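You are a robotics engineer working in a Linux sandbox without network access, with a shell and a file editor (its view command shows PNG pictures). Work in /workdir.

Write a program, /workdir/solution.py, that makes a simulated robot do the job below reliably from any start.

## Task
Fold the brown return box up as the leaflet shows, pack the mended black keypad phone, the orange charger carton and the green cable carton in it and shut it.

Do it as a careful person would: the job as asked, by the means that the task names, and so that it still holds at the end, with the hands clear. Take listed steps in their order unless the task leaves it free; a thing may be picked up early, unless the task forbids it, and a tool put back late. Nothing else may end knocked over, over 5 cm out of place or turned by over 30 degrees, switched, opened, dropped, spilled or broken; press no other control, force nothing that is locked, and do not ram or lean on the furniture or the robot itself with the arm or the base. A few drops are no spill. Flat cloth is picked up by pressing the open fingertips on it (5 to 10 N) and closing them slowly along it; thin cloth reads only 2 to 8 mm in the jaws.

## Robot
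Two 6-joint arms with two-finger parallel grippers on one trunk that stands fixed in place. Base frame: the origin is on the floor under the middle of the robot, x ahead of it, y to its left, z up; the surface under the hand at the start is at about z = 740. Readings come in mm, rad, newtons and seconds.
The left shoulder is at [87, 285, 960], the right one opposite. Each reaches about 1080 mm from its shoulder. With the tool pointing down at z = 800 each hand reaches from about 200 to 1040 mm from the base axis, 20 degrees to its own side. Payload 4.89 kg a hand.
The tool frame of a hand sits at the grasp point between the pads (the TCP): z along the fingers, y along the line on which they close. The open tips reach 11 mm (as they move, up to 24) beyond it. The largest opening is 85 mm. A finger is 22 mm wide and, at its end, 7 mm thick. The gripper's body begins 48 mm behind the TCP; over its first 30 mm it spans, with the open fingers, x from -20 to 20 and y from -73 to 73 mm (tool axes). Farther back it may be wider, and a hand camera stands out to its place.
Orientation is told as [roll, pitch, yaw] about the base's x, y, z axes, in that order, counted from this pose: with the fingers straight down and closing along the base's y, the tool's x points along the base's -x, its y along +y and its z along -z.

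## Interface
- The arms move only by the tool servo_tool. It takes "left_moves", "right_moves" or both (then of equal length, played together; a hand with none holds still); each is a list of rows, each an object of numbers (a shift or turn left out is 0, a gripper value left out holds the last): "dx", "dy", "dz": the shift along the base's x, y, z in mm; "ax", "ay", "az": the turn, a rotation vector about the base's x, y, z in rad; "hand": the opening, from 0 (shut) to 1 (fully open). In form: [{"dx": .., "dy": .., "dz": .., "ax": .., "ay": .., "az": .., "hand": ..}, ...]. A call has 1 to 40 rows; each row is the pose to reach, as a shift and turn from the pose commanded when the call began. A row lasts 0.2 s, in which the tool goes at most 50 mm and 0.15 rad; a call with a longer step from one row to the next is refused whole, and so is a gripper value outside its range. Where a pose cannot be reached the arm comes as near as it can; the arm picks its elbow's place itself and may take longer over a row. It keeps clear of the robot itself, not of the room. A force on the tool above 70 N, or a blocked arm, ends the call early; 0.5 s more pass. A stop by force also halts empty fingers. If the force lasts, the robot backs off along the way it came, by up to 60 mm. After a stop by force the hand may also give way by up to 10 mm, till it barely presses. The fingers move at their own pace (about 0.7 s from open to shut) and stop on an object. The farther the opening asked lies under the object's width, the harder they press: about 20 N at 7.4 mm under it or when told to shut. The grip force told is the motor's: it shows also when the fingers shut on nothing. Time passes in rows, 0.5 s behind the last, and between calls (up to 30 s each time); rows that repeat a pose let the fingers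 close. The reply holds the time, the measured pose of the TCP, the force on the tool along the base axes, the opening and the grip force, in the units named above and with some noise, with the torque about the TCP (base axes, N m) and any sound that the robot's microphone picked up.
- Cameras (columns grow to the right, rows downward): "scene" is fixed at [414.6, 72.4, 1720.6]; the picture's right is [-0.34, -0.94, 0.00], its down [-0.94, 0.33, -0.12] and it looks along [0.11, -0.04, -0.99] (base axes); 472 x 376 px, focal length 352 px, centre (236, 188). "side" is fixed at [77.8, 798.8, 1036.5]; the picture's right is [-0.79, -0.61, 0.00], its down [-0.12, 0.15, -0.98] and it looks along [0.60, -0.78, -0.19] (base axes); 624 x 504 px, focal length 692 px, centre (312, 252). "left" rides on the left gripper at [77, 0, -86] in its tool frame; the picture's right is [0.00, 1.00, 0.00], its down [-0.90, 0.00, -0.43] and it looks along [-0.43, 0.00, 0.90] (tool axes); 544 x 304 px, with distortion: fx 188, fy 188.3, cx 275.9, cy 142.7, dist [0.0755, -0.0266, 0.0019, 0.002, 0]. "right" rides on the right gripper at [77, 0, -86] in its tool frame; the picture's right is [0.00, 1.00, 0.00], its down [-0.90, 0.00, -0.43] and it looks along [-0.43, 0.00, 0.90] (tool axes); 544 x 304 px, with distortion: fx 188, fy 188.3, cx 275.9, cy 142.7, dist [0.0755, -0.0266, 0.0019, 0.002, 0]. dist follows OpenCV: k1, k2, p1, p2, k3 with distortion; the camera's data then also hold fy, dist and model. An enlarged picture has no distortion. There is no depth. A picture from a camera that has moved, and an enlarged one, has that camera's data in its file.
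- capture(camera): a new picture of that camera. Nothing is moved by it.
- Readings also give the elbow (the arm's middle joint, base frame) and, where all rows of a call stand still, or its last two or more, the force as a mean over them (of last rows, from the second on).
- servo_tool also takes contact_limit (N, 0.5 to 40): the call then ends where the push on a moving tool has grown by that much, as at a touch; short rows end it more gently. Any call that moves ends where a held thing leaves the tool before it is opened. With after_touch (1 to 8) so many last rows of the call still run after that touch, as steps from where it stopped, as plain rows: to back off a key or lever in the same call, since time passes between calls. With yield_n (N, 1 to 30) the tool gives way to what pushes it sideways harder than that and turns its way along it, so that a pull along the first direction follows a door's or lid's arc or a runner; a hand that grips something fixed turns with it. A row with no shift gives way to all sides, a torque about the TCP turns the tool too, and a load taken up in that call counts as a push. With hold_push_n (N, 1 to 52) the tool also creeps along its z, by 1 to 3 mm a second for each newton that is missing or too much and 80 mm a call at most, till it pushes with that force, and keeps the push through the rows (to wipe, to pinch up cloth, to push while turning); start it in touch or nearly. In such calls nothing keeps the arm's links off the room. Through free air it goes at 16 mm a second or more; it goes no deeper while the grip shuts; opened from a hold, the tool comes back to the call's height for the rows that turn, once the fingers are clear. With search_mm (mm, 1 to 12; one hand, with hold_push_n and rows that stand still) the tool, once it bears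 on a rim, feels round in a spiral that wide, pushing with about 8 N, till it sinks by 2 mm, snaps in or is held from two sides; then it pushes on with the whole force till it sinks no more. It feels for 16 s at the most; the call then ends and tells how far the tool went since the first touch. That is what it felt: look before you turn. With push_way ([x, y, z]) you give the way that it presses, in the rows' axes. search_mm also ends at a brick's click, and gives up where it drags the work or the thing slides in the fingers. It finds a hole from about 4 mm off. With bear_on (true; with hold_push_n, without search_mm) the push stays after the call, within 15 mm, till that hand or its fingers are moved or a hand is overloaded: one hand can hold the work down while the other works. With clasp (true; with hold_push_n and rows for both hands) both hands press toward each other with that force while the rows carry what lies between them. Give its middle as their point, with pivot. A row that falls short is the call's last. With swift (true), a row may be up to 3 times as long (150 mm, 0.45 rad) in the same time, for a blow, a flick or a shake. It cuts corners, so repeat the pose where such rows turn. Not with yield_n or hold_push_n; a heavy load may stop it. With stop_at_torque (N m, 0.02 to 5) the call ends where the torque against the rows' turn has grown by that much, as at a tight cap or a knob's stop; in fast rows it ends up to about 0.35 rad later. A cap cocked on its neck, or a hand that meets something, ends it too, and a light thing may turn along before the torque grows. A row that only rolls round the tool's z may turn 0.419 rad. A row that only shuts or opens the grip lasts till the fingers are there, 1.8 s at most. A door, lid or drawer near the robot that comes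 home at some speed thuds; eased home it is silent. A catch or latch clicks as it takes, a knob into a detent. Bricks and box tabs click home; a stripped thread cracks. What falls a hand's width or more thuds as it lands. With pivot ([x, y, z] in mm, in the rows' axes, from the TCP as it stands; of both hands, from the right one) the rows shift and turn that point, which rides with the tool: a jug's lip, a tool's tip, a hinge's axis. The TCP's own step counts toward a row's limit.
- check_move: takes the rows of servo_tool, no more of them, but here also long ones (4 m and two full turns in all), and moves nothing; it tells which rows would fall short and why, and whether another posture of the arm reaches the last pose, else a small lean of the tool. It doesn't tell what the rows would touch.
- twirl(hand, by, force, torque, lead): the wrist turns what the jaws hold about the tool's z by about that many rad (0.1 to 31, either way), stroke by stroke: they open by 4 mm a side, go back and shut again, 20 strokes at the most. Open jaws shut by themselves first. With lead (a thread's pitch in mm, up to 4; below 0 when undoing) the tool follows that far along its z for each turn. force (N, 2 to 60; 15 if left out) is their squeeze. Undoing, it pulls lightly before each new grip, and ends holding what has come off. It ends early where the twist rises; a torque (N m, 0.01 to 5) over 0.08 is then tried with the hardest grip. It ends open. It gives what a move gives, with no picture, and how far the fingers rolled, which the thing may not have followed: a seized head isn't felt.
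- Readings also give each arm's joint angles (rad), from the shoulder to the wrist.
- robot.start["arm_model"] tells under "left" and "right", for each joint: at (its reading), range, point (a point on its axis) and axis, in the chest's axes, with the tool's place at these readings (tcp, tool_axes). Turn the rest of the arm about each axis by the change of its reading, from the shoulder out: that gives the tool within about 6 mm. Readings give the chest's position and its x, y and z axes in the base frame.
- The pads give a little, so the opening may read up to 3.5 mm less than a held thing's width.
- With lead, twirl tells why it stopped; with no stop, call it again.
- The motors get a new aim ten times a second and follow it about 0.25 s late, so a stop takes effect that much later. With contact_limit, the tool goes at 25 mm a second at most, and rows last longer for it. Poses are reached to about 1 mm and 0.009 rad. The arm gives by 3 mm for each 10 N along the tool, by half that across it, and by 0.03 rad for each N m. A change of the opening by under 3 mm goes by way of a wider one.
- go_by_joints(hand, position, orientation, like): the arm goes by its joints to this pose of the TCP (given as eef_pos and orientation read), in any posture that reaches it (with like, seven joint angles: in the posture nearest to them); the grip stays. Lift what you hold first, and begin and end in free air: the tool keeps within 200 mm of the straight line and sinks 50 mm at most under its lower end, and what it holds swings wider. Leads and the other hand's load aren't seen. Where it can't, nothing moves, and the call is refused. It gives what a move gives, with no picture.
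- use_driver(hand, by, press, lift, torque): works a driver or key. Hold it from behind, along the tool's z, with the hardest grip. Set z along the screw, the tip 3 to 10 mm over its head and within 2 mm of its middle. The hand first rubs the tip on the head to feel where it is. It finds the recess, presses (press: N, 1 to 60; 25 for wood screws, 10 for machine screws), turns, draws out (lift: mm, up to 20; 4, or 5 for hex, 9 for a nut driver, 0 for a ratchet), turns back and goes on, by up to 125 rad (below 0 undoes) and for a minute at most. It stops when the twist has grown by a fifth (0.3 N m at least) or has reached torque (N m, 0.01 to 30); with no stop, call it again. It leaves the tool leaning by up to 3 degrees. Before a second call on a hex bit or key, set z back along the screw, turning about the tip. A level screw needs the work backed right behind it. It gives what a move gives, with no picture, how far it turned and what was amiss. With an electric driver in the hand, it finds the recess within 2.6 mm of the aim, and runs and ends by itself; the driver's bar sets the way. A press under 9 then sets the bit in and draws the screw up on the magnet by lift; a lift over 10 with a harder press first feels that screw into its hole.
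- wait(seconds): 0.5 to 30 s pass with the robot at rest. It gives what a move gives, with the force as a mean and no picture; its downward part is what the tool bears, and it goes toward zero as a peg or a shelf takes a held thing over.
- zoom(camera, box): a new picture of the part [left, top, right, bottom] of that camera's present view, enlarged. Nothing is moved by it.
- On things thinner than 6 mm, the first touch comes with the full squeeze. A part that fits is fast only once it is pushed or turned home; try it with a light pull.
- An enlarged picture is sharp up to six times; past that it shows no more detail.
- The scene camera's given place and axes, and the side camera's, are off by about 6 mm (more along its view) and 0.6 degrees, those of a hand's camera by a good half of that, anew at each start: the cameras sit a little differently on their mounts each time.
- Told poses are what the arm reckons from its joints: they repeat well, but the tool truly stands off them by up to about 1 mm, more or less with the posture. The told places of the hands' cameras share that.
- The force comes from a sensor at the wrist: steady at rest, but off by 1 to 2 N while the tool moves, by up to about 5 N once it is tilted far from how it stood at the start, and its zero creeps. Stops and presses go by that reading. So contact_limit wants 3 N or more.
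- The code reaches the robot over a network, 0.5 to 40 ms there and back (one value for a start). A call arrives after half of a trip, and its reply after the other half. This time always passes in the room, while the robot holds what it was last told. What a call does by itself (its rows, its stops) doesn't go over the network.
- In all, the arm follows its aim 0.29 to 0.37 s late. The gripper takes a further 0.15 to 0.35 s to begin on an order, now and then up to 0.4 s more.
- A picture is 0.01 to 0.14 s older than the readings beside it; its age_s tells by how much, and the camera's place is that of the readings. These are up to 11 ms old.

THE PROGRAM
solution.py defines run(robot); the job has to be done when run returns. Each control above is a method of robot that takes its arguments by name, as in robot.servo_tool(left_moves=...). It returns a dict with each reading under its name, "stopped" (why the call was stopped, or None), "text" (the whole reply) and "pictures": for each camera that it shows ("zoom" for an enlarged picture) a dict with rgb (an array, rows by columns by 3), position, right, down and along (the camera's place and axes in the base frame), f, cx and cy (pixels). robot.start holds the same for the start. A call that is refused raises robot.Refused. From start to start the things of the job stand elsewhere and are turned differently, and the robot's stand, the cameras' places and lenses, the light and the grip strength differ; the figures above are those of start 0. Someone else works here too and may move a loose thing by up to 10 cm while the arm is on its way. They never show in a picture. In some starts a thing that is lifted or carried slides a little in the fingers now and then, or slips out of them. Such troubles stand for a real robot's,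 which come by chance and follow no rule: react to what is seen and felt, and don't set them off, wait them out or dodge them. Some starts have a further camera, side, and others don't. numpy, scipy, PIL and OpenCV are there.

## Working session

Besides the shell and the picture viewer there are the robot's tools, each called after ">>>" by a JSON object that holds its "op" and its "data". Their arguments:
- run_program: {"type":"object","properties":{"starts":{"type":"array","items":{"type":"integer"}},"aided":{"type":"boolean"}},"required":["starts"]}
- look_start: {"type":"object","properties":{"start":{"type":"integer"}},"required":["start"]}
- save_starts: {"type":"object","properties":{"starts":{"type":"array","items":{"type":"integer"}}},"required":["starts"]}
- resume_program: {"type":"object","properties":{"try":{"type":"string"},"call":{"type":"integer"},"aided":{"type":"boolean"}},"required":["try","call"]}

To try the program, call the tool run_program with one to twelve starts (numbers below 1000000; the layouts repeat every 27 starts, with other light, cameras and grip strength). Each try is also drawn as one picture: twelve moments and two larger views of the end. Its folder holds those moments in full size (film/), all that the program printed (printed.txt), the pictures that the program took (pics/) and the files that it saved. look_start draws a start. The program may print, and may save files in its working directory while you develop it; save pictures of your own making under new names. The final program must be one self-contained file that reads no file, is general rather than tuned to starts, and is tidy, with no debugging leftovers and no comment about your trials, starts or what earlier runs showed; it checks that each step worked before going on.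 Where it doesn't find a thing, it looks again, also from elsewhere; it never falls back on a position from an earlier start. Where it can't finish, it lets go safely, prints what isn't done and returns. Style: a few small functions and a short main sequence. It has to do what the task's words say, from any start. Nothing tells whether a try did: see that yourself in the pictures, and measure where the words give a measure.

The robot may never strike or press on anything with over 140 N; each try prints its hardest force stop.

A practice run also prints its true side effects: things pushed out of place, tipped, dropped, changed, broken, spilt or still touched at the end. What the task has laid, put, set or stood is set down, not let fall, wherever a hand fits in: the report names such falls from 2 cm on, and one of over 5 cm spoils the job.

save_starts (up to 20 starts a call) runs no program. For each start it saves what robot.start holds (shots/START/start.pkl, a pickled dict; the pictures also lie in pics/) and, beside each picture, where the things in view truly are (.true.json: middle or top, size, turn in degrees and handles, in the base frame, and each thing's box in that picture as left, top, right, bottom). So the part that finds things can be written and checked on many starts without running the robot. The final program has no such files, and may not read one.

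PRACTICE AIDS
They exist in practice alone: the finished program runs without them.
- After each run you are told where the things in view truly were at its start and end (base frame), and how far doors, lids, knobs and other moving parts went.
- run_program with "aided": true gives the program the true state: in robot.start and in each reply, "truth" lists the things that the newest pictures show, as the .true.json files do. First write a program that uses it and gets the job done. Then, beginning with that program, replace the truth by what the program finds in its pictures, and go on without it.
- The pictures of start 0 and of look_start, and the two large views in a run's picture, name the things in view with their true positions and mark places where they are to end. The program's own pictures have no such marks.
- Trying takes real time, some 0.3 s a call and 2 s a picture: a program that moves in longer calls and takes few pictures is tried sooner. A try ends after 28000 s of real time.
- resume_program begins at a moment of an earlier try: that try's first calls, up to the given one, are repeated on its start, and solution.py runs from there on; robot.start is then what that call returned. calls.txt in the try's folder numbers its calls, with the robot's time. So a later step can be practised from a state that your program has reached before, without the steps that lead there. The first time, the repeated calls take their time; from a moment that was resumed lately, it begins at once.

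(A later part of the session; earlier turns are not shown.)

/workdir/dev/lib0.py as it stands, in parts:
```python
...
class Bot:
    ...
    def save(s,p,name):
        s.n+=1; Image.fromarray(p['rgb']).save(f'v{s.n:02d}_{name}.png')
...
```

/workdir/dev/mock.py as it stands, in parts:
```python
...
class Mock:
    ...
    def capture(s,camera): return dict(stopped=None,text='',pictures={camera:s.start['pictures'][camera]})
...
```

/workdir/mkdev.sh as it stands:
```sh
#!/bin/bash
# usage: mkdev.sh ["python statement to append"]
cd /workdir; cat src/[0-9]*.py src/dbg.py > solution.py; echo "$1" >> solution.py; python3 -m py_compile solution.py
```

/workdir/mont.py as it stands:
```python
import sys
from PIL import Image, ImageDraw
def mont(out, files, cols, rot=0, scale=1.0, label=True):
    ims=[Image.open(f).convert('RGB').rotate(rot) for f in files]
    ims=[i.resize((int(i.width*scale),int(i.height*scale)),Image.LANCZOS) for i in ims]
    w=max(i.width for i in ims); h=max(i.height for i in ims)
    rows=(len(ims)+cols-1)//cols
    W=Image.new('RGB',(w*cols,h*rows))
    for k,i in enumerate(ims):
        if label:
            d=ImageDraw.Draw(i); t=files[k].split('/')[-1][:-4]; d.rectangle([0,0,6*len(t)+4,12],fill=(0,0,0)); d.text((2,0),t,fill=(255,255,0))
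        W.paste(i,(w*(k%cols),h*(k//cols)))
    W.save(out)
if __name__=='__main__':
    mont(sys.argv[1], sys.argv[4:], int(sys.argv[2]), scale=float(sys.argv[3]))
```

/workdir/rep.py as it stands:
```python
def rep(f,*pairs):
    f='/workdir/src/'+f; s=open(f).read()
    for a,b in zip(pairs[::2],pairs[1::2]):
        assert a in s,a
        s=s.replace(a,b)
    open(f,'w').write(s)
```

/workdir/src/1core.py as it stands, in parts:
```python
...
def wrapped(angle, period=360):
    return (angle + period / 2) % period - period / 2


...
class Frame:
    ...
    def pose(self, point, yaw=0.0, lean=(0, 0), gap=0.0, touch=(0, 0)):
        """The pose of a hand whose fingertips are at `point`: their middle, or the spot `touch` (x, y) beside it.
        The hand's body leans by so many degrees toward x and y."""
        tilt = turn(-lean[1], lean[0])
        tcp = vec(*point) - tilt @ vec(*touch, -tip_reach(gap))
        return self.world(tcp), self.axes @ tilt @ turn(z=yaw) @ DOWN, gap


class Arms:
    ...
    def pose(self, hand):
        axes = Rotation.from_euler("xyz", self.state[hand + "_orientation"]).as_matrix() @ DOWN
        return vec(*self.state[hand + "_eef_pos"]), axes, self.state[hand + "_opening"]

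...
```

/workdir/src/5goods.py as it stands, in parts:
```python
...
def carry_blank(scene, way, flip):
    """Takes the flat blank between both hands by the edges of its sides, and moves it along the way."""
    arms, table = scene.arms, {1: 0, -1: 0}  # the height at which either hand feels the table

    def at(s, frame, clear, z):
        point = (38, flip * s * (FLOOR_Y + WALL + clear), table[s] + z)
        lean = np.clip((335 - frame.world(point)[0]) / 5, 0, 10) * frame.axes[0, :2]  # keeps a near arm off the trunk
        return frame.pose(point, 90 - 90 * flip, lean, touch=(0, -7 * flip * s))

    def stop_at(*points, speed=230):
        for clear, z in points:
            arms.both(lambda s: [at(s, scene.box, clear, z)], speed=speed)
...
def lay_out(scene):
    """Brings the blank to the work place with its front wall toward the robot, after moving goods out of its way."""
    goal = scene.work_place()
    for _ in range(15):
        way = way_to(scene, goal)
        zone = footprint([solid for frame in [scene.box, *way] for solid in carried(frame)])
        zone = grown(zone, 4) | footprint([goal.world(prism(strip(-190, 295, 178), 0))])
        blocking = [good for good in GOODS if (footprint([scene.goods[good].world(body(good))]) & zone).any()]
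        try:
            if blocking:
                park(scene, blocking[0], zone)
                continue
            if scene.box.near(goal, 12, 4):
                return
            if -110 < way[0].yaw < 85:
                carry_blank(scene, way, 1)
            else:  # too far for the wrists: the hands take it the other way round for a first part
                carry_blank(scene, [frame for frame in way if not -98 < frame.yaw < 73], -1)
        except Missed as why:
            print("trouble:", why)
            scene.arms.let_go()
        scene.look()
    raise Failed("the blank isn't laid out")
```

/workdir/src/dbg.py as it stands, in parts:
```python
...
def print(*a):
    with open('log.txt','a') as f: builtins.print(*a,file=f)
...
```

>>> {"op": "run_program", "data": {"starts": [151], "aided": true}}

```text
start 151: the program ran to its end; ended at 144 s after 98 calls; force stops 0; side effects: none; picture: runs/076_start151/film.png
truly, at the start (base frame, mm): brown return box middle [418.0, 132.0, 741.0], turned -35.0 degrees; mended black keypad phone middle [599.0, -192.0, 748.0], turned -78.0 degrees; brown return box inside top [419.0, 133.0, 743.0], turned -35.0 degrees; orange charger carton middle [352.0, -88.0, 752.0], turned -123.0 degrees; green cable carton middle [564.0, -51.0, 749.0], turned 140.0 degrees; green bench cloth middle [524.0, -426.0, 765.0], its own corners [[444.0, -411.0, 755.0], [441.0, -486.0, 745.0], [488.0, -469.0, 767.0], [549.0, -316.0, 741.0]], 22% lying open; brown return box right lid wing middle [603.0, 207.0, 741.0], turned to 0.0 degrees (shut 90.0, open 0.0); box folding leaflet middle [771.0, 80.0, 873.0], turned -93.0 degrees; brown return box lid flap middle [555.0, 330.0, 741.0], turned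 to 0.0 degrees (shut 90.0, open 0.0); brown return box lid middle [512.0, 268.0, 741.0], turned to 0.0 degrees (shut 90.0, open 0.0); brown return box right back ear middle [564.0, 133.0, 741.0], turned to 0.0 degrees (shut 90.0, open 0.0); brown return box back wall middle [466.0, 202.0, 741.0], turned to 0.0 degrees (shut 90.0, open 0.0); brown return box right front ear middle [466.0, -8.0, 741.0], turned to -0.0 degrees (shut 90.0, open 0.0); brown return box right side middle [516.0, 63.0, 741.0], turned to 0.0 degrees (shut 90.0, open 0.0); brown return box left lid wing middle [424.0, 332.0, 741.0], turned to 0.0 degrees (shut 90.0, open 0.0); brown return box left back ear middle [368.0, 270.0, 741.0], turned to 0.0 degrees (shut 90.0, open 0.0)
truly, at the end (base frame, mm): brown return box middle [417.0, 132.0, 742.0], turned -34.0 degrees; mended black keypad phone middle [599.0, -192.0, 748.0], turned -78.0 degrees; brown return box inside top [418.0, 134.0, 743.0], turned -34.0 degrees; orange charger carton middle [352.0, -88.0, 752.0], turned -123.0 degrees; green cable carton middle [564.0, -51.0, 749.0], turned 140.0 degrees; brown return box left side middle [317.0, 200.0, 742.0], turned to 0.7 degrees (shut 90.0, open 0.0); brown return box right side middle [516.0, 64.0, 742.0], turned to 0.7 degrees (shut 90.0, open 0.0); brown return box left back ear middle [365.0, 270.0, 742.0], turned to 0.0 degrees (shut 90.0, open 0.0); brown return box right back ear middle [563.0, 134.0, 742.0], turned to 0.0 degrees (shut 90.0, open 0.0); brown return box left front ear middle [268.0, 128.0, 742.0], turned to 0.0 degrees (shut 90.0, open 0.0); brown return box right front ear middle [466.0, -8.0, 742.0], turned to 0.0 degrees (shut 90.0, open 0.0); brown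 return box left lid wing middle [421.0, 333.0, 742.0], turned to 0.0 degrees (shut 90.0, open 0.0); brown return box right lid wing middle [602.0, 209.0, 742.0], turned to 0.2 degrees (shut 90.0, open 0.0); box folding leaflet middle [771.0, 80.0, 873.0], turned -93.0 degrees; brown return box back wall middle [465.0, 203.0, 742.0], turned to -0.1 degrees (shut 90.0, open 0.0); brown return box front wall middle [368.0, 62.0, 742.0], turned to 0.1 degrees (shut 90.0, open 0.0)
truly, parts that move: brown return box right lid wing turns from 90 (shut) to 0 (open) degrees: 0 at the start, 0 to 0.2 on the way, 0.2 at the end; brown return box lid flap turns from 90 (shut) to 0 (open) degrees: 0 at the start, 0 to 0 on the way, 0 at the end; brown return box lid turns from 90 (shut) to 0 (open) degrees: 0 at the start, 0 to 0.2 on the way, 0.2 at the end; brown return box right back ear turns from 90 (shut) to 0 (open) degrees: 0 at the start, 0 to 0 on the way, 0 at the end; brown return box back wall turns from 90 (shut) to 0 (open) degrees: 0 at the start, -0.3 to 0 on the way, -0.1 at the end; brown return box right front ear turns from 90 (shut) to 0 (open) degrees: -0 at the start, -0 to -0 on the way, 0 at the end; brown return box right side turns from 90 (shut) to 0 (open) degrees: 0 at the start, 0 to 1.3 on the way, 0.7 at the end; brown return box left lid wing turns from 90 (shut) to 0 (open) degrees: 0 at the start, 0 to 0 on the way, 0 at the end
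```

```bash
cd /workdir && for n in 151; do grep -v 'own\|gripped\|set down\|fit ' runs/076_start$n/log.txt | sed 's/g=0.0\/[0-9]*N//g; s/^#[0-9]* t[0-9]* //' | cut -c1-170; done
```

```text
--- aside 1 mid 0 0.4 10
4 -3 rot [ 0.2 -0.2  0. ]: l e=[-0.3 -0.1  3.1] F=[-0.1  2.1  9.6]  r e=[0.5 0.4 3.2] F=[-1.8  0.6  7.5]  | [1.2 0.2] -0 0 
[0.1 0.2] [0.13, 0.13, 0.0, 2.66, 2.74, 1.57, 1.1]
4 -0.4 rot [ 0.2 -0.1  0. ]: l e=[-0.2 -0.1  0.5] F=[0.7 1.5 4.2]  r e=[0.4 0.3 0.4] F=[ 0.1 -0.3  1. ]  | [1.2 0.2] -0 0 
-4.5 -0.4 rot [0.8 0.1 0.1]: l e=[0.3 2.4 0.6] F=[-0.5  9.1  1.9]  r e=[ 0.  -2.8  0.7] F=[ 0.1 -8.   0.5]  | [1.2 0.2] -0 0 
-4.5 4 rot [0.8 0.2 0.1]: l e=[-0.1  2.4 -0.8] F=[ 0.2  7.4 -0.8]  r e=[ 0.4 -2.7  0.6] F=[ 0.7 -7.4 -0.1]  | [1.2 0.2] -0 0 LS=1 RS=1
--- aside 0 mid 0 0.4 10
4 -3 rot [-0.  -0.3 -0.1]: l e=[-0.3 -0.6  3. ] F=[-0.3  2.4  9.6]  r e=[ 0.  -0.3  3.1] F=[-1.8  0.6  6.4]  | [0.7 0.8] -0 0 LS=1 RS=1
[-0.   0.1] [0.14, 0.13, 0.0, 2.66, 2.74, 1.57, 1.1]
4 -0.4 rot [ 0.1 -0.3 -0. ]: l e=[-0.2 -0.6  0.5] F=[0.2 0.9 4. ]  r e=[ 0.  -0.3  0.4] F=[-0.5  0.2  2.5]  | [0.7 0.8] -0 0 LS=1 RS=1
-4.5 -0.4 rot [0.4 0.1 0.1]: l e=[0.1 2.7 0.6] F=[-0.9  8.1  2.7]  r e=[ 0.3 -2.8  0.5] F=[-1.  -7.2  1.3]  | [ 1.3 -0. ] -0 0 RS=1
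-4.5 4 rot [0.5 0.1 0.1]: l e=[-0.2  2.3 -0.7] F=[ 0.2  7.9 -0.6]  r e=[ 0.7 -2.9  0.9] F=[ 0.3 -8.4 -0.7]  | [ 1.3 -0. ] 1 0 RS=1
--- aside 1 mid 1 0.4 10
4 -3 rot [ 0.1 -0.1 -0.2]: l e=[0.3 0.1 3.3] F=[0.2 2.1 9.2]  r e=[0.5 0.1 3.3] F=[-2.   0.8  7.1]  | [0.7 0.7] 0 0 RS=1
[0.3 0.3] [0.13, 0.13, 0.0, 2.66, 2.73, 1.56, 1.1]
4 -0.4 rot [ 0.2  0.  -0.1]: l e=[0.4 0.1 0.6] F=[0.6 0.3 0.7]  r e=[0.5 0.1 0.4] F=[0.1 0.3 1.1]  | [0.7 0.7] 0 0 RS=1
0 -0.4 rot [ 0.1  0.  -0.3]: l e=[-0.2  0.   0.8] F=[0.5 0.3 0. ]  r e=[-0.2 -0.2  0.4] F=[-0.3  0.1  0.5]  | [0.7 0.7] 0 0 RS=1
-4.5 -0.4 rot [ 0.5  0.1 -0.2]: l e=[0.1 2.7 0.4] F=[1.7 8.8 3.7]  r e=[-0.3 -2.8  0.7] F=[ 0.2 -6.4  0.1]  | [0.7 0.7] 0 0 RS=1
-4.5 4 rot [ 0.7  0.1 -0.2]: l e=[-0.3  2.6 -0.8] F=[ 0.2  7.3 -0.6]  r e=[ 0.1 -2.5  0.4] F=[-0.3 -7.  -0.4]  | [0.7 0.7] 0 0 RS=1
--- aside 1 mid 0 0.7 10
4 -3 rot [ 0.1 -0.3  0. ]: l e=[-0.1  0.   3.2] F=[-0.3  1.6  9. ]  r e=[ 0.1 -0.5  3.2] F=[-1.7  0.7  7.1]  | [0.6 0.7] 0 0 RS=1
[0.2 0.2] [0.13, 0.13, 0.0, 2.66, 2.74, 1.57, 1.1]
4 -0.7 rot [ 0.1 -0.2  0. ]: l e=[0.  0.1 0.9] F=[0.4 0.5 3.9]  r e=[ 0.1 -0.5  0.7] F=[-0.6  0.5  3.1]  | [0.6 0.7] 0 0 RS=1
-4.5 -0.7 rot [0.7 0.1 0.2]: l e=[0.4 2.5 0.5] F=[1.8 9.6 5.4]  r e=[-0.2 -3.   0.7] F=[-0.  -7.4  1.6]  | [0.6 0.7] 0 0 
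-4.5 4 rot [0.8 0.2 0.1]: l e=[ 0.3  2.7 -1.3] F=[ 0.3  7.8 -0.2]  r e=[-0.3 -2.4 -0.1] F=[ 0.1 -7.8 -0.2]  | [0.6 0.7] 0 0 
--- aside 1 mid 0 1.2 10
4 -3 rot [-0.  -0.1 -0.1]: l e=[0.3 0.1 3.2] F=[0.2 1.7 9.4]  r e=[ 0.1 -0.5  3.3] F=[-1.8  0.6  7. ]  | [0.9 0.4] 0 0 
[0.2 0.3] [0.13, 0.13, 0.0, 2.66, 2.73, 1.56, 1.1]
4 -1.2 rot [ 0.1  0.  -0.2]: l e=[0.3 0.1 1.3] F=[0.6 0.7 3.7]  r e=[ 0.1 -0.5  1.2] F=[-0.8  0.2  3. ]  | [0.9 0.4] 0 0 
-4.5 -1.2 rot [ 0.6 -0.1 -0. ]: l e=[-0.1  2.2  1.3] F=[ 1.9 10.6  5.7]  r e=[ 0.2 -3.   1. ] F=[ 0.5 -8.6  1.7]  | [0.9 0.4] 0 0 
-4.5 4 rot [ 0.6  0.  -0.1]: l e=[-0.1  2.1 -1.2] F=[ 0.1  7.7 -0.6]  r e=[ 0.1 -2.9  0.4] F=[-0.3 -7.9  0.3]  | [ 0.1 -0.2] 0 0 
--- aside 1 mid 0 0.4 10
4 -3 rot [-0.  -0.3  0.1]: l e=[-0.4  0.1  3.3] F=[-0.5  2.   9.2]  r e=[ 0.4 -0.5  3.3] F=[-1.6  0.2  7.8]  | [1.  0.3] 0 0 
[0.3 0.3] [0.14, 0.13, 0.0, 2.66, 2.74, 1.57, 1.11]
4 -0.4 rot [ 0.1 -0.2  0.1]: l e=[-0.3  0.1  0.6] F=[0.3 0.3 0.4]  r e=[ 0.4 -0.5  0.4] F=[ 0.1 -0.3  0.8]  | [1.  0.3] 0 0 
-4.5 -0.4 rot [0.6 0.2 0.1]: l e=[0.3 2.1 0.4] F=[0.1 8.7 0.8]  r e=[ 0.4 -3.1  0.3] F=[ 0.4 -8.1  0.8]  | [1.  0.3] 0 0 
-4.5 4 rot [0.7 0.2 0.1]: l e=[-0.3  2.  -0.9] F=[ 0.1  8.8 -1. ]  r e=[ 0.4 -2.9  0.7] F=[ 0.3 -8.4 -0.8]  | [1.  0.3] 0 0 
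```

```bash
cd /workdir && cat > solution.py <<'E'
import numpy as np
from PIL import Image
def run(robot):
    s=robot.start
    with open('log.txt','w') as f:
        print(s['text'],file=f)
    Image.fromarray(robot.capture(camera='left')['pictures']['left']['rgb']).resize((1088,608)).save('v_left.png')
    try: Image.fromarray(robot.capture(camera='side')['pictures']['side']['rgb']).save('v_side.png')
    except Exception as e: print(e)
E
sed -n 41,52p runs/074_start151/calls.txt
```

```text
41 57.1 s servo_tool
42 58.3 s servo_tool
43 61.4 s servo_tool
44 63.6 s servo_tool
45 64.8 s servo_tool
46 67.3 s servo_tool
47 68.4 s servo_tool
48 69.8 s servo_tool
49 70.9 s servo_tool
50 72.1 s servo_tool
51 73.4 s servo_tool
52 77.8 s servo_tool
```

>>> {"op": "resume_program", "data": {"try": "074_start151", "call": 46}}

```text
start 151: the program ran to its end; ended at 68 s after 2 calls; force stops 0; side effects: none; picture: runs/077_start151/film.png
truly, at the start (base frame, mm): brown return box middle [418.0, 132.0, 741.0], turned -35.0 degrees; mended black keypad phone middle [599.0, -192.0, 748.0], turned -78.0 degrees; brown return box inside top [419.0, 133.0, 743.0], turned -35.0 degrees; orange charger carton middle [352.0, -88.0, 752.0], turned -123.0 degrees; green cable carton middle [564.0, -51.0, 749.0], turned 140.0 degrees; green bench cloth middle [524.0, -426.0, 765.0], its own corners [[444.0, -411.0, 755.0], [441.0, -486.0, 745.0], [488.0, -469.0, 767.0], [549.0, -316.0, 741.0]], 22% lying open; brown return box right lid wing middle [603.0, 207.0, 741.0], turned to 0.0 degrees (shut 90.0, open 0.0); box folding leaflet middle [771.0, 80.0, 873.0], turned -93.0 degrees; brown return box lid flap middle [555.0, 330.0, 741.0], turned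 to 0.0 degrees (shut 90.0, open 0.0); brown return box lid middle [512.0, 268.0, 741.0], turned to 0.0 degrees (shut 90.0, open 0.0); brown return box right back ear middle [564.0, 133.0, 741.0], turned to 0.0 degrees (shut 90.0, open 0.0); brown return box back wall middle [466.0, 202.0, 741.0], turned to 0.0 degrees (shut 90.0, open 0.0); brown return box right front ear middle [466.0, -8.0, 741.0], turned to -0.0 degrees (shut 90.0, open 0.0); brown return box right side middle [516.0, 63.0, 741.0], turned to 0.0 degrees (shut 90.0, open 0.0); brown return box left lid wing middle [424.0, 332.0, 741.0], turned to 0.0 degrees (shut 90.0, open 0.0); brown return box left back ear middle [368.0, 270.0, 741.0], turned to 0.0 degrees (shut 90.0, open 0.0)
truly, at the end (base frame, mm): brown return box middle [418.0, 132.0, 741.0], turned -35.0 degrees; mended black keypad phone middle [599.0, -192.0, 748.0], turned -78.0 degrees; brown return box inside top [419.0, 133.0, 743.0], turned -35.0 degrees; orange charger carton middle [349.0, -106.0, 752.0], turned -135.0 degrees; green cable carton middle [566.0, -97.0, 749.0], turned -135.0 degrees; brown return box left side middle [319.0, 201.0, 741.0], turned to -0.0 degrees (shut 90.0, open 0.0); brown return box right side middle [516.0, 63.0, 741.0], turned to 0.0 degrees (shut 90.0, open 0.0); brown return box left back ear middle [368.0, 270.0, 741.0], turned to 0.0 degrees (shut 90.0, open 0.0); brown return box right back ear middle [564.0, 133.0, 741.0], turned to 0.0 degrees (shut 90.0, open 0.0); brown return box left front ear middle [269.0, 129.0, 741.0], turned to -0.0 degrees (shut 90.0, open 0.0); brown return box right front ear middle [466.0, -8.0, 741.0], turned to -0.0 degrees (shut 90.0, open 0.0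); brown return box right lid wing middle [603.0, 207.0, 741.0], turned to 0.0 degrees (shut 90.0, open 0.0); brown return box left lid wing middle [424.0, 332.0, 741.0], turned to 0.0 degrees (shut 90.0, open 0.0); brown return box back wall middle [466.0, 202.0, 741.0], turned to 0.0 degrees (shut 90.0, open 0.0); brown return box front wall middle [369.0, 62.0, 741.0], turned to -0.0 degrees (shut 90.0, open 0.0); brown return box lid middle [512.0, 268.0, 741.0], turned to 0.0 degrees (shut 90.0, open 0.0)
truly, parts that move: brown return box right lid wing turns from 90 (shut) to 0 (open) degrees: 0 at the start, 0 to 0 on the way, 0 at the end; brown return box lid flap turns from 90 (shut) to 0 (open) degrees: 0 at the start, 0 to 0 on the way, 0 at the end; brown return box lid turns from 90 (shut) to 0 (open) degrees: 0 at the start, 0 to 0 on the way, 0 at the end; brown return box right back ear turns from 90 (shut) to 0 (open) degrees: 0 at the start, 0 to 0 on the way, 0 at the end; brown return box back wall turns from 90 (shut) to 0 (open) degrees: 0 at the start, 0 to 0 on the way, 0 at the end; brown return box right front ear turns from 90 (shut) to 0 (open) degrees: -0 at the start, -0 to -0 on the way, -0 at the end; brown return box right side turns from 90 (shut) to 0 (open) degrees: 0 at the start, 0 to 0 on the way, 0 at the end; brown return box left lid wing turns from 90 (shut) to 0 (open) degrees: 0 at the start, 0 to 0 on the way, 0 at the end
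```

```bash
cd /workdir && cat runs/077_start151/log.txt | cut -c1-200; ls runs/077_start151
```

```text
t: 67.3
left_eef_pos: [313.9, 250.5, 764.4]
left_orientation: [0.045, 0.033, 0.965]
left_contact_force: [-2.2, 1.1, 9.3]
left_wrist_torque: [-0.01, -0.01, 0.04]
left_opening: 0.0
left_grip_force: 21.6
left_joint angles: [0.126, 0.134, 0.0, 2.669, 2.745, 1.562, 1.091]
left_elbow: [115.1, 406.0, 1380.9]
right_eef_pos: [566.5, 74.6, 764.1]
right_orientation: [-0.002, -0.002, 0.967]
right_contact_force: [-1.3, -1.3, 6.6]
right_wrist_torque: [0.01, 0.02, 0.0]
right_opening: 0.0
right_grip_force: 21.8
right_joint angles: [0.583, 0.778, 0.0, 1.504, 2.286, 1.571, -0.382]
right_elbow: [305.1, -250.0, 1261.9]
left joints allow a turn about the tool's z of: [4.014, -1.92]
right joints allow a turn about the tool's z of: [3.316, -2.618]
chest position: [-0.5, -0.1, 960.1]
chest axes: [[1.0, 0.0, 0.0003], [0.0, 1.0, 0.0001], [-0.0003, -0.0001, 1.0]]
calls.txt
film
film.png
log.txt
pics
printed.txt
solution.py
v_left.png
v_side.png
```

>>> {"op": "resume_program", "data": {"try": "074_start151", "call": 48}}

```text
start 151: the program ran to its end; ended at 70 s after 2 calls; force stops 0; side effects: return box right side is still touched; return box left side is still touched; picture: runs/078_start151/film.png
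truly, at the start (base frame, mm): brown return box middle [418.0, 132.0, 741.0], turned -35.0 degrees; mended black keypad phone middle [599.0, -192.0, 748.0], turned -78.0 degrees; brown return box inside top [419.0, 133.0, 743.0], turned -35.0 degrees; orange charger carton middle [352.0, -88.0, 752.0], turned -123.0 degrees; green cable carton middle [564.0, -51.0, 749.0], turned 140.0 degrees; green bench cloth middle [524.0, -426.0, 765.0], its own corners [[444.0, -411.0, 755.0], [441.0, -486.0, 745.0], [488.0, -469.0, 767.0], [549.0, -316.0, 741.0]], 22% lying open; brown return box right lid wing middle [603.0, 207.0, 741.0], turned to 0.0 degrees (shut 90.0, open 0.0); box folding leaflet middle [771.0, 80.0, 873.0], turned -93.0 degrees; brown return box lid flap middle [555.0, 330.0, 741.0], turned to 0.0 degrees (shut 90.0, open 0.0); brown return box lid middle [512.0, 268.0, 741.0], turned to 0.0 degrees (shut 90.0, open 0.0); brown return box right back ear middle [564.0, 133.0, 741.0], turned to 0.0 degrees (shut 90.0, open 0.0); brown return box back wall middle [466.0, 202.0, 741.0], turned to 0.0 degrees (shut 90.0, open 0.0); brown return box right front ear middle [466.0, -8.0, 741.0], turned to -0.0 degrees (shut 90.0, open 0.0); brown return box right side middle [516.0, 63.0, 741.0], turned to 0.0 degrees (shut 90.0, open 0.0); brown return box left lid wing middle [424.0, 332.0, 741.0], turned to 0.0 degrees (shut 90.0, open 0.0); brown return box left back ear middle [368.0, 270.0, 741.0], turned to 0.0 degrees (shut 90.0, open 0.0)
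truly, at the end (base frame, mm): brown return box middle [418.0, 132.0, 742.0], turned -35.0 degrees; mended black keypad phone middle [599.0, -192.0, 748.0], turned -78.0 degrees; brown return box inside top [419.0, 133.0, 743.0], turned -35.0 degrees; orange charger carton middle [349.0, -106.0, 752.0], turned -135.0 degrees; green cable carton middle [566.0, -97.0, 749.0], turned -135.0 degrees; brown return box left side middle [319.0, 200.0, 742.0], turned to -0.2 degrees (shut 90.0, open 0.0); brown return box right side middle [516.0, 63.0, 742.0], turned to -0.0 degrees (shut 90.0, open 0.0); brown return box left back ear middle [368.0, 270.0, 742.0], turned to 0.3 degrees (shut 90.0, open 0.0); brown return box right back ear middle [565.0, 133.0, 742.0], turned to 0.1 degrees (shut 90.0, open 0.0); brown return box left front ear middle [269.0, 129.0, 742.0], turned to 0.0 degrees (shut 90.0, open 0.0); brown return box right front ear middle [466.0, -9.0, 742.0], turned to -0.0 degrees (shut 90.0, open 0.0); brown return box right lid wing middle [603.0, 207.0, 742.0], turned to 0.0 degrees (shut 90.0, open 0.0); brown return box left lid wing middle [424.0, 332.0, 742.0], turned to 0.0 degrees (shut 90.0, open 0.0); brown return box back wall middle [466.0, 202.0, 742.0], turned to 0.0 degrees (shut 90.0, open 0.0); brown return box front wall middle [369.0, 62.0, 742.0], turned to -0.0 degrees (shut 90.0, open 0.0); brown return box lid middle [512.0, 267.0, 742.0], turned to 0.0 degrees (shut 90.0, open 0.0)
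truly, parts that move: brown return box right lid wing turns from 90 (shut) to 0 (open) degrees: 0 at the start, 0 to 0 on the way, 0 at the end; brown return box lid flap turns from 90 (shut) to 0 (open) degrees: 0 at the start, 0 to 0 on the way, 0 at the end; brown return box lid turns from 90 (shut) to 0 (open) degrees: 0 at the start, 0 to 0 on the way, 0 at the end; brown return box right back ear turns from 90 (shut) to 0 (open) degrees: 0 at the start, 0 to 0.1 on the way, 0.1 at the end; brown return box back wall turns from 90 (shut) to 0 (open) degrees: 0 at the start, 0 to 0 on the way, 0 at the end; brown return box right front ear turns from 90 (shut) to 0 (open) degrees: -0 at the start, -0 to -0 on the way, -0 at the end; brown return box right side turns from 90 (shut) to 0 (open) degrees: 0 at the start, 0 to 0 on the way, -0 at the end; brown return box left lid wing turns from 90 (shut) to 0 (open) degrees: 0 at the start, 0 to 0 on the way, 0 at the end
```

```bash
cd /workdir && grep -v 'chest\|allow' runs/078_start151/log.txt | cut -c1-200; python3 mont.py pics/m.png 2 0.8 runs/078_start151/v_left.png runs/078_start151/v_side.png; diff <(sed -n '/^def carry_blank/,/^def lay_out/p' runs/074_start151/solution.py) <(sed -n '/^def carry_blank/,/^def lay_out/p' runs/073_start124/solution.py); grep -n "def steps" -A9 runs/074_start151/solution.py
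```

```text
t: 69.8
left_eef_pos: [319.7, 246.0, 766.1]
left_orientation: [0.032, 0.017, 0.967]
left_contact_force: [-4.6, 4.1, 8.7]
left_wrist_torque: [-0.04, 0.01, 0.01]
left_opening: 0.0
left_grip_force: 21.6
left_joint angles: [0.145, 0.14, 0.0, 2.66, 2.763, 1.567, 1.11]
left_elbow: [118.1, 405.0, 1380.9]
right_eef_pos: [561.5, 77.5, 764.1]
right_orientation: [-0.007, -0.002, 0.965]
right_contact_force: [5.1, -4.9, 1.5]
right_wrist_torque: [-0.08, -0.11, 0.01]
right_opening: 0.0
right_grip_force: 21.7
right_joint angles: [0.593, 0.777, 0.0, 1.511, 2.292, 1.578, -0.372]
right_elbow: [303.1, -248.0, 1262.9]
21c21
<         stop_at((4, -0.4), (-4.5, -0.4), (-4.5, 4), speed=12)
---
>         stop_at((4, -0.7), (-4.5, -0.7), (-4.5, 4), speed=12)
106:    def steps(self, hand, poses, speed):
107-        """The way through the poses, cut into rows of 0.2 s at `speed` mm/s."""
108-        rows, (p, axes, _) = [], self.aim[hand]
109-        for q, new_axes, gap in poses:
110-            spin = Rotation.from_matrix(new_axes @ axes.T).as_rotvec()
111-            n = max(1, int(np.ceil(max(np.linalg.norm(q - p) / (0.2 * speed), np.linalg.norm(spin) / 0.14) - 0.01)))
112-            for t in np.arange(1, n + 1) / n:
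113-                rows.append((p + (q - p) * t, Rotation.from_rotvec(spin * t).as_matrix() @ axes, gap))
114-            p, axes = q, new_axes
115-        return rows
```

View /workdir/pics/m.png

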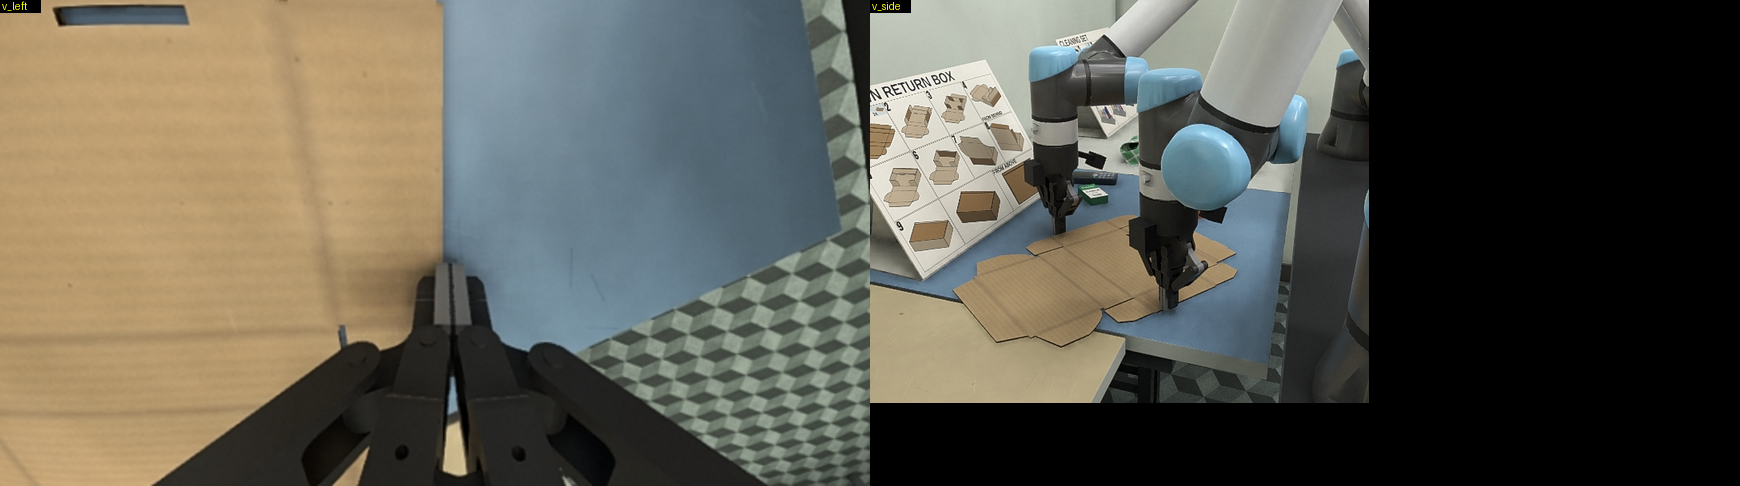

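```bash
cd /workdir && cp src/5goods.py dev/5goods_back.py && python3 - <<'E'
from rep import rep
rep('5goods.py','''    """Takes the flat blank between both hands by the edges of its sides, and moves it along the way."""
    arms, table = scene.arms, {1: 0, -1: 0}  # the height at which either hand feels the table
''','''    """Takes the flat blank by the edges of its sides, between the narrow sides of the fingers, and moves it along the way."""
    arms, table = scene.arms, {1: 0, -1: 0}  # the height at which either hand feels the table
    yaw = min(90, -90, key=lambda yaw: sum(abs(wrapped(frame.yaw + yaw)) for frame in way))
''',
'''        return frame.pose(point, 90 - 90 * flip, lean, touch=(0, -7 * flip * s))
''','''        return frame.pose(point, yaw, lean, touch=(0, -11 * flip * s))
''',
'''# too far for the wrists:''','''# too far for the arms:''')
E
./mkdev.sh; cat dev/c3.py; sed -n 1,200p dry2.py | grep -n "gap\|def " | head -30; for n in 3 8 10 12 14 16 17 20 23 25; do python3 dry2.py $n lay | grep -v park | cut -c1-150; done
```

```text
LAST=-1
_carry=carry_blank
def carry_blank(scene, way, flip):
    def between(a,b):
        p,q=a.world(MIDDLE),b.world(MIDDLE); d=wrapped(b.yaw-a.yaw); n=int(max(np.linalg.norm(q-p)/20,abs(d)/5))+2
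        return [scene.off_leaflet(blank_at(p+t*(q-p),a.yaw+t*d)) for t in np.linspace(0,1,n)]
    ends=[way[-1],way[0]]
    for k in range(6):
        path=between(scene.box,ends[k%2])
        try: _carry(scene,path,flip)
        except Missed as why: print('trouble',str(why)[:60]); scene.arms.let_go()
        scene.box=box=true_box(scene.arms.robot)
        print('ARRIVED' if box.near(path[-1],6,3) else 'LOST',path[-1].local(box.origin),round(wrapped(box.yaw-path[-1].yaw)))
    raise Failed('dev')
12:def log(arms,box,tag,*h): m.tag='after '+tag
13:def require(*a): pass
19:def survey(self):
32:    def extra(A):
40:def look(self,creases=(),x=48): self.visit(self.box.world((x,0,0)),CLOSE[:1]); self.folds.update(creases)
42:def find_good(v,good,a,b): return S.goods[good]
44:def carry_blank(scene,way,flip): _carry(scene,way,flip); S.box=way[-1]; print('  carry',flip,way[0].origin[:2],way[0].yaw,'->',way[-1].origin[:2],way[-1].yaw)
46:def move_good(scene,good,*way):
51:def sq(scene): _sq(scene); scene.box=scene.work_place(130,38)
55:def rec(s,**k):
67:print('  time',round(t0),round(m.t),'calls',m.calls,'worst gap',round(m.worst[0]),m.worst[1])
3 table [ 324. -267.] [1017.  318.] work [519. 133.] x-xf 195.0 tray 130.0 yaw 175
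  carry -1 [645. 106.] 175.0 -> [570.  76.] 77.77777777777777
  carry 1 [570.  76.] 77.77777777777777 -> [519. 133.] 0.0
  time 77 77 calls 45 worst gap 60 after carried
8 table [ 372. -360.] [1017.  228.] work [519.  43.] x-xf 147.0 tray 109.0 yaw -66
  carry 1 [618.  10.] -66.0 -> [519.  43.] -0.0
  time 53 53 calls 29 worst gap 60 after carried
10 table [ 225. -165.] [936. 432.] work [430. 220.] x-xf 205.0 tray 202.0 yaw 118
  carry -1 [491. 146.] 118.0 -> [459. 154.] 73.75
  carry 1 [459. 154.] 73.75 -> [430. 220.] 0.0
  time 58 58 calls 34 worst gap 59 after squeezed
12 table [ 324. -372.] [1017.  219.] work [516.  34.] x-xf 192.0 tray 130.0 yaw 107
  carry -1 [502. -34.] 107.0 -> [499. -29.] 77.81818181818183
  carry 1 [499. -29.] 77.81818181818181 -> [516.  34.] 0.0
  time 73 73 calls 43 worst gap 60 after carried
14 table [ 228. -267.] [951. 324.] work [430. 139.] x-xf 202.0 tray 193.0 yaw 54
  carry 1 [418. 168.] 54.0 -> [430. 139.] 0.0
  time 53 53 calls 28 worst gap 60 after carried
16 table [ 177. -264.] [888. 318.] work [395. 133.] x-xf 218.0 tray 179.0 yaw 55
  carry 1 [418. 132.] 55.0 -> [395. 133.] 0.0
  time 62 62 calls 37 worst gap 60 after carried
17 table [ 321. -210.] [1017.  378.] work [516. 193.] x-xf 195.0 tray 130.0 yaw -154
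  carry -1 [559. 204.] -154.0 -> [541. 234.] -99.35483870967742
  carry 1 [541. 234.] -99.35483870967742 -> [516. 193.] -0.0
  time 77 77 calls 44 worst gap 60 after carried
20 table [ 327. -165.] [1017.  417.] work [522. 220.] x-xf 195.0 tray 130.0 yaw 140
  carry -1 [610. 211.] 140.0 -> [561. 185.] 77.24137931034483
  carry 1 [561. 185.] 77.24137931034483 -> [522. 220.] 0.0
  time 91 91 calls 53 worst gap 51 after carried
23 table [ 321. -162.] [1017.  420.] work [516. 220.] x-xf 195.0 tray 130.0 yaw 154
  carry -1 [519. 203.] 154.0 -> [509. 176.] 74.51612903225806
  carry 1 [509. 176.] 74.51612903225805 -> [516. 220.] 0.0
  time 77 77 calls 44 worst gap 58 after carried
25 table [ 222. -213.] [945. 375.] work [430. 190.] x-xf 208.0 tray 208.0 yaw 63
  carry 1 [484. 116.] 63.0 -> [430. 190.] 0.0
  time 52 52 calls 29 worst gap 60 after carried
```

```bash
cd /workdir && ./mkdev.sh "$(cat dev/c3.py)"
```

```text
(no output)
```

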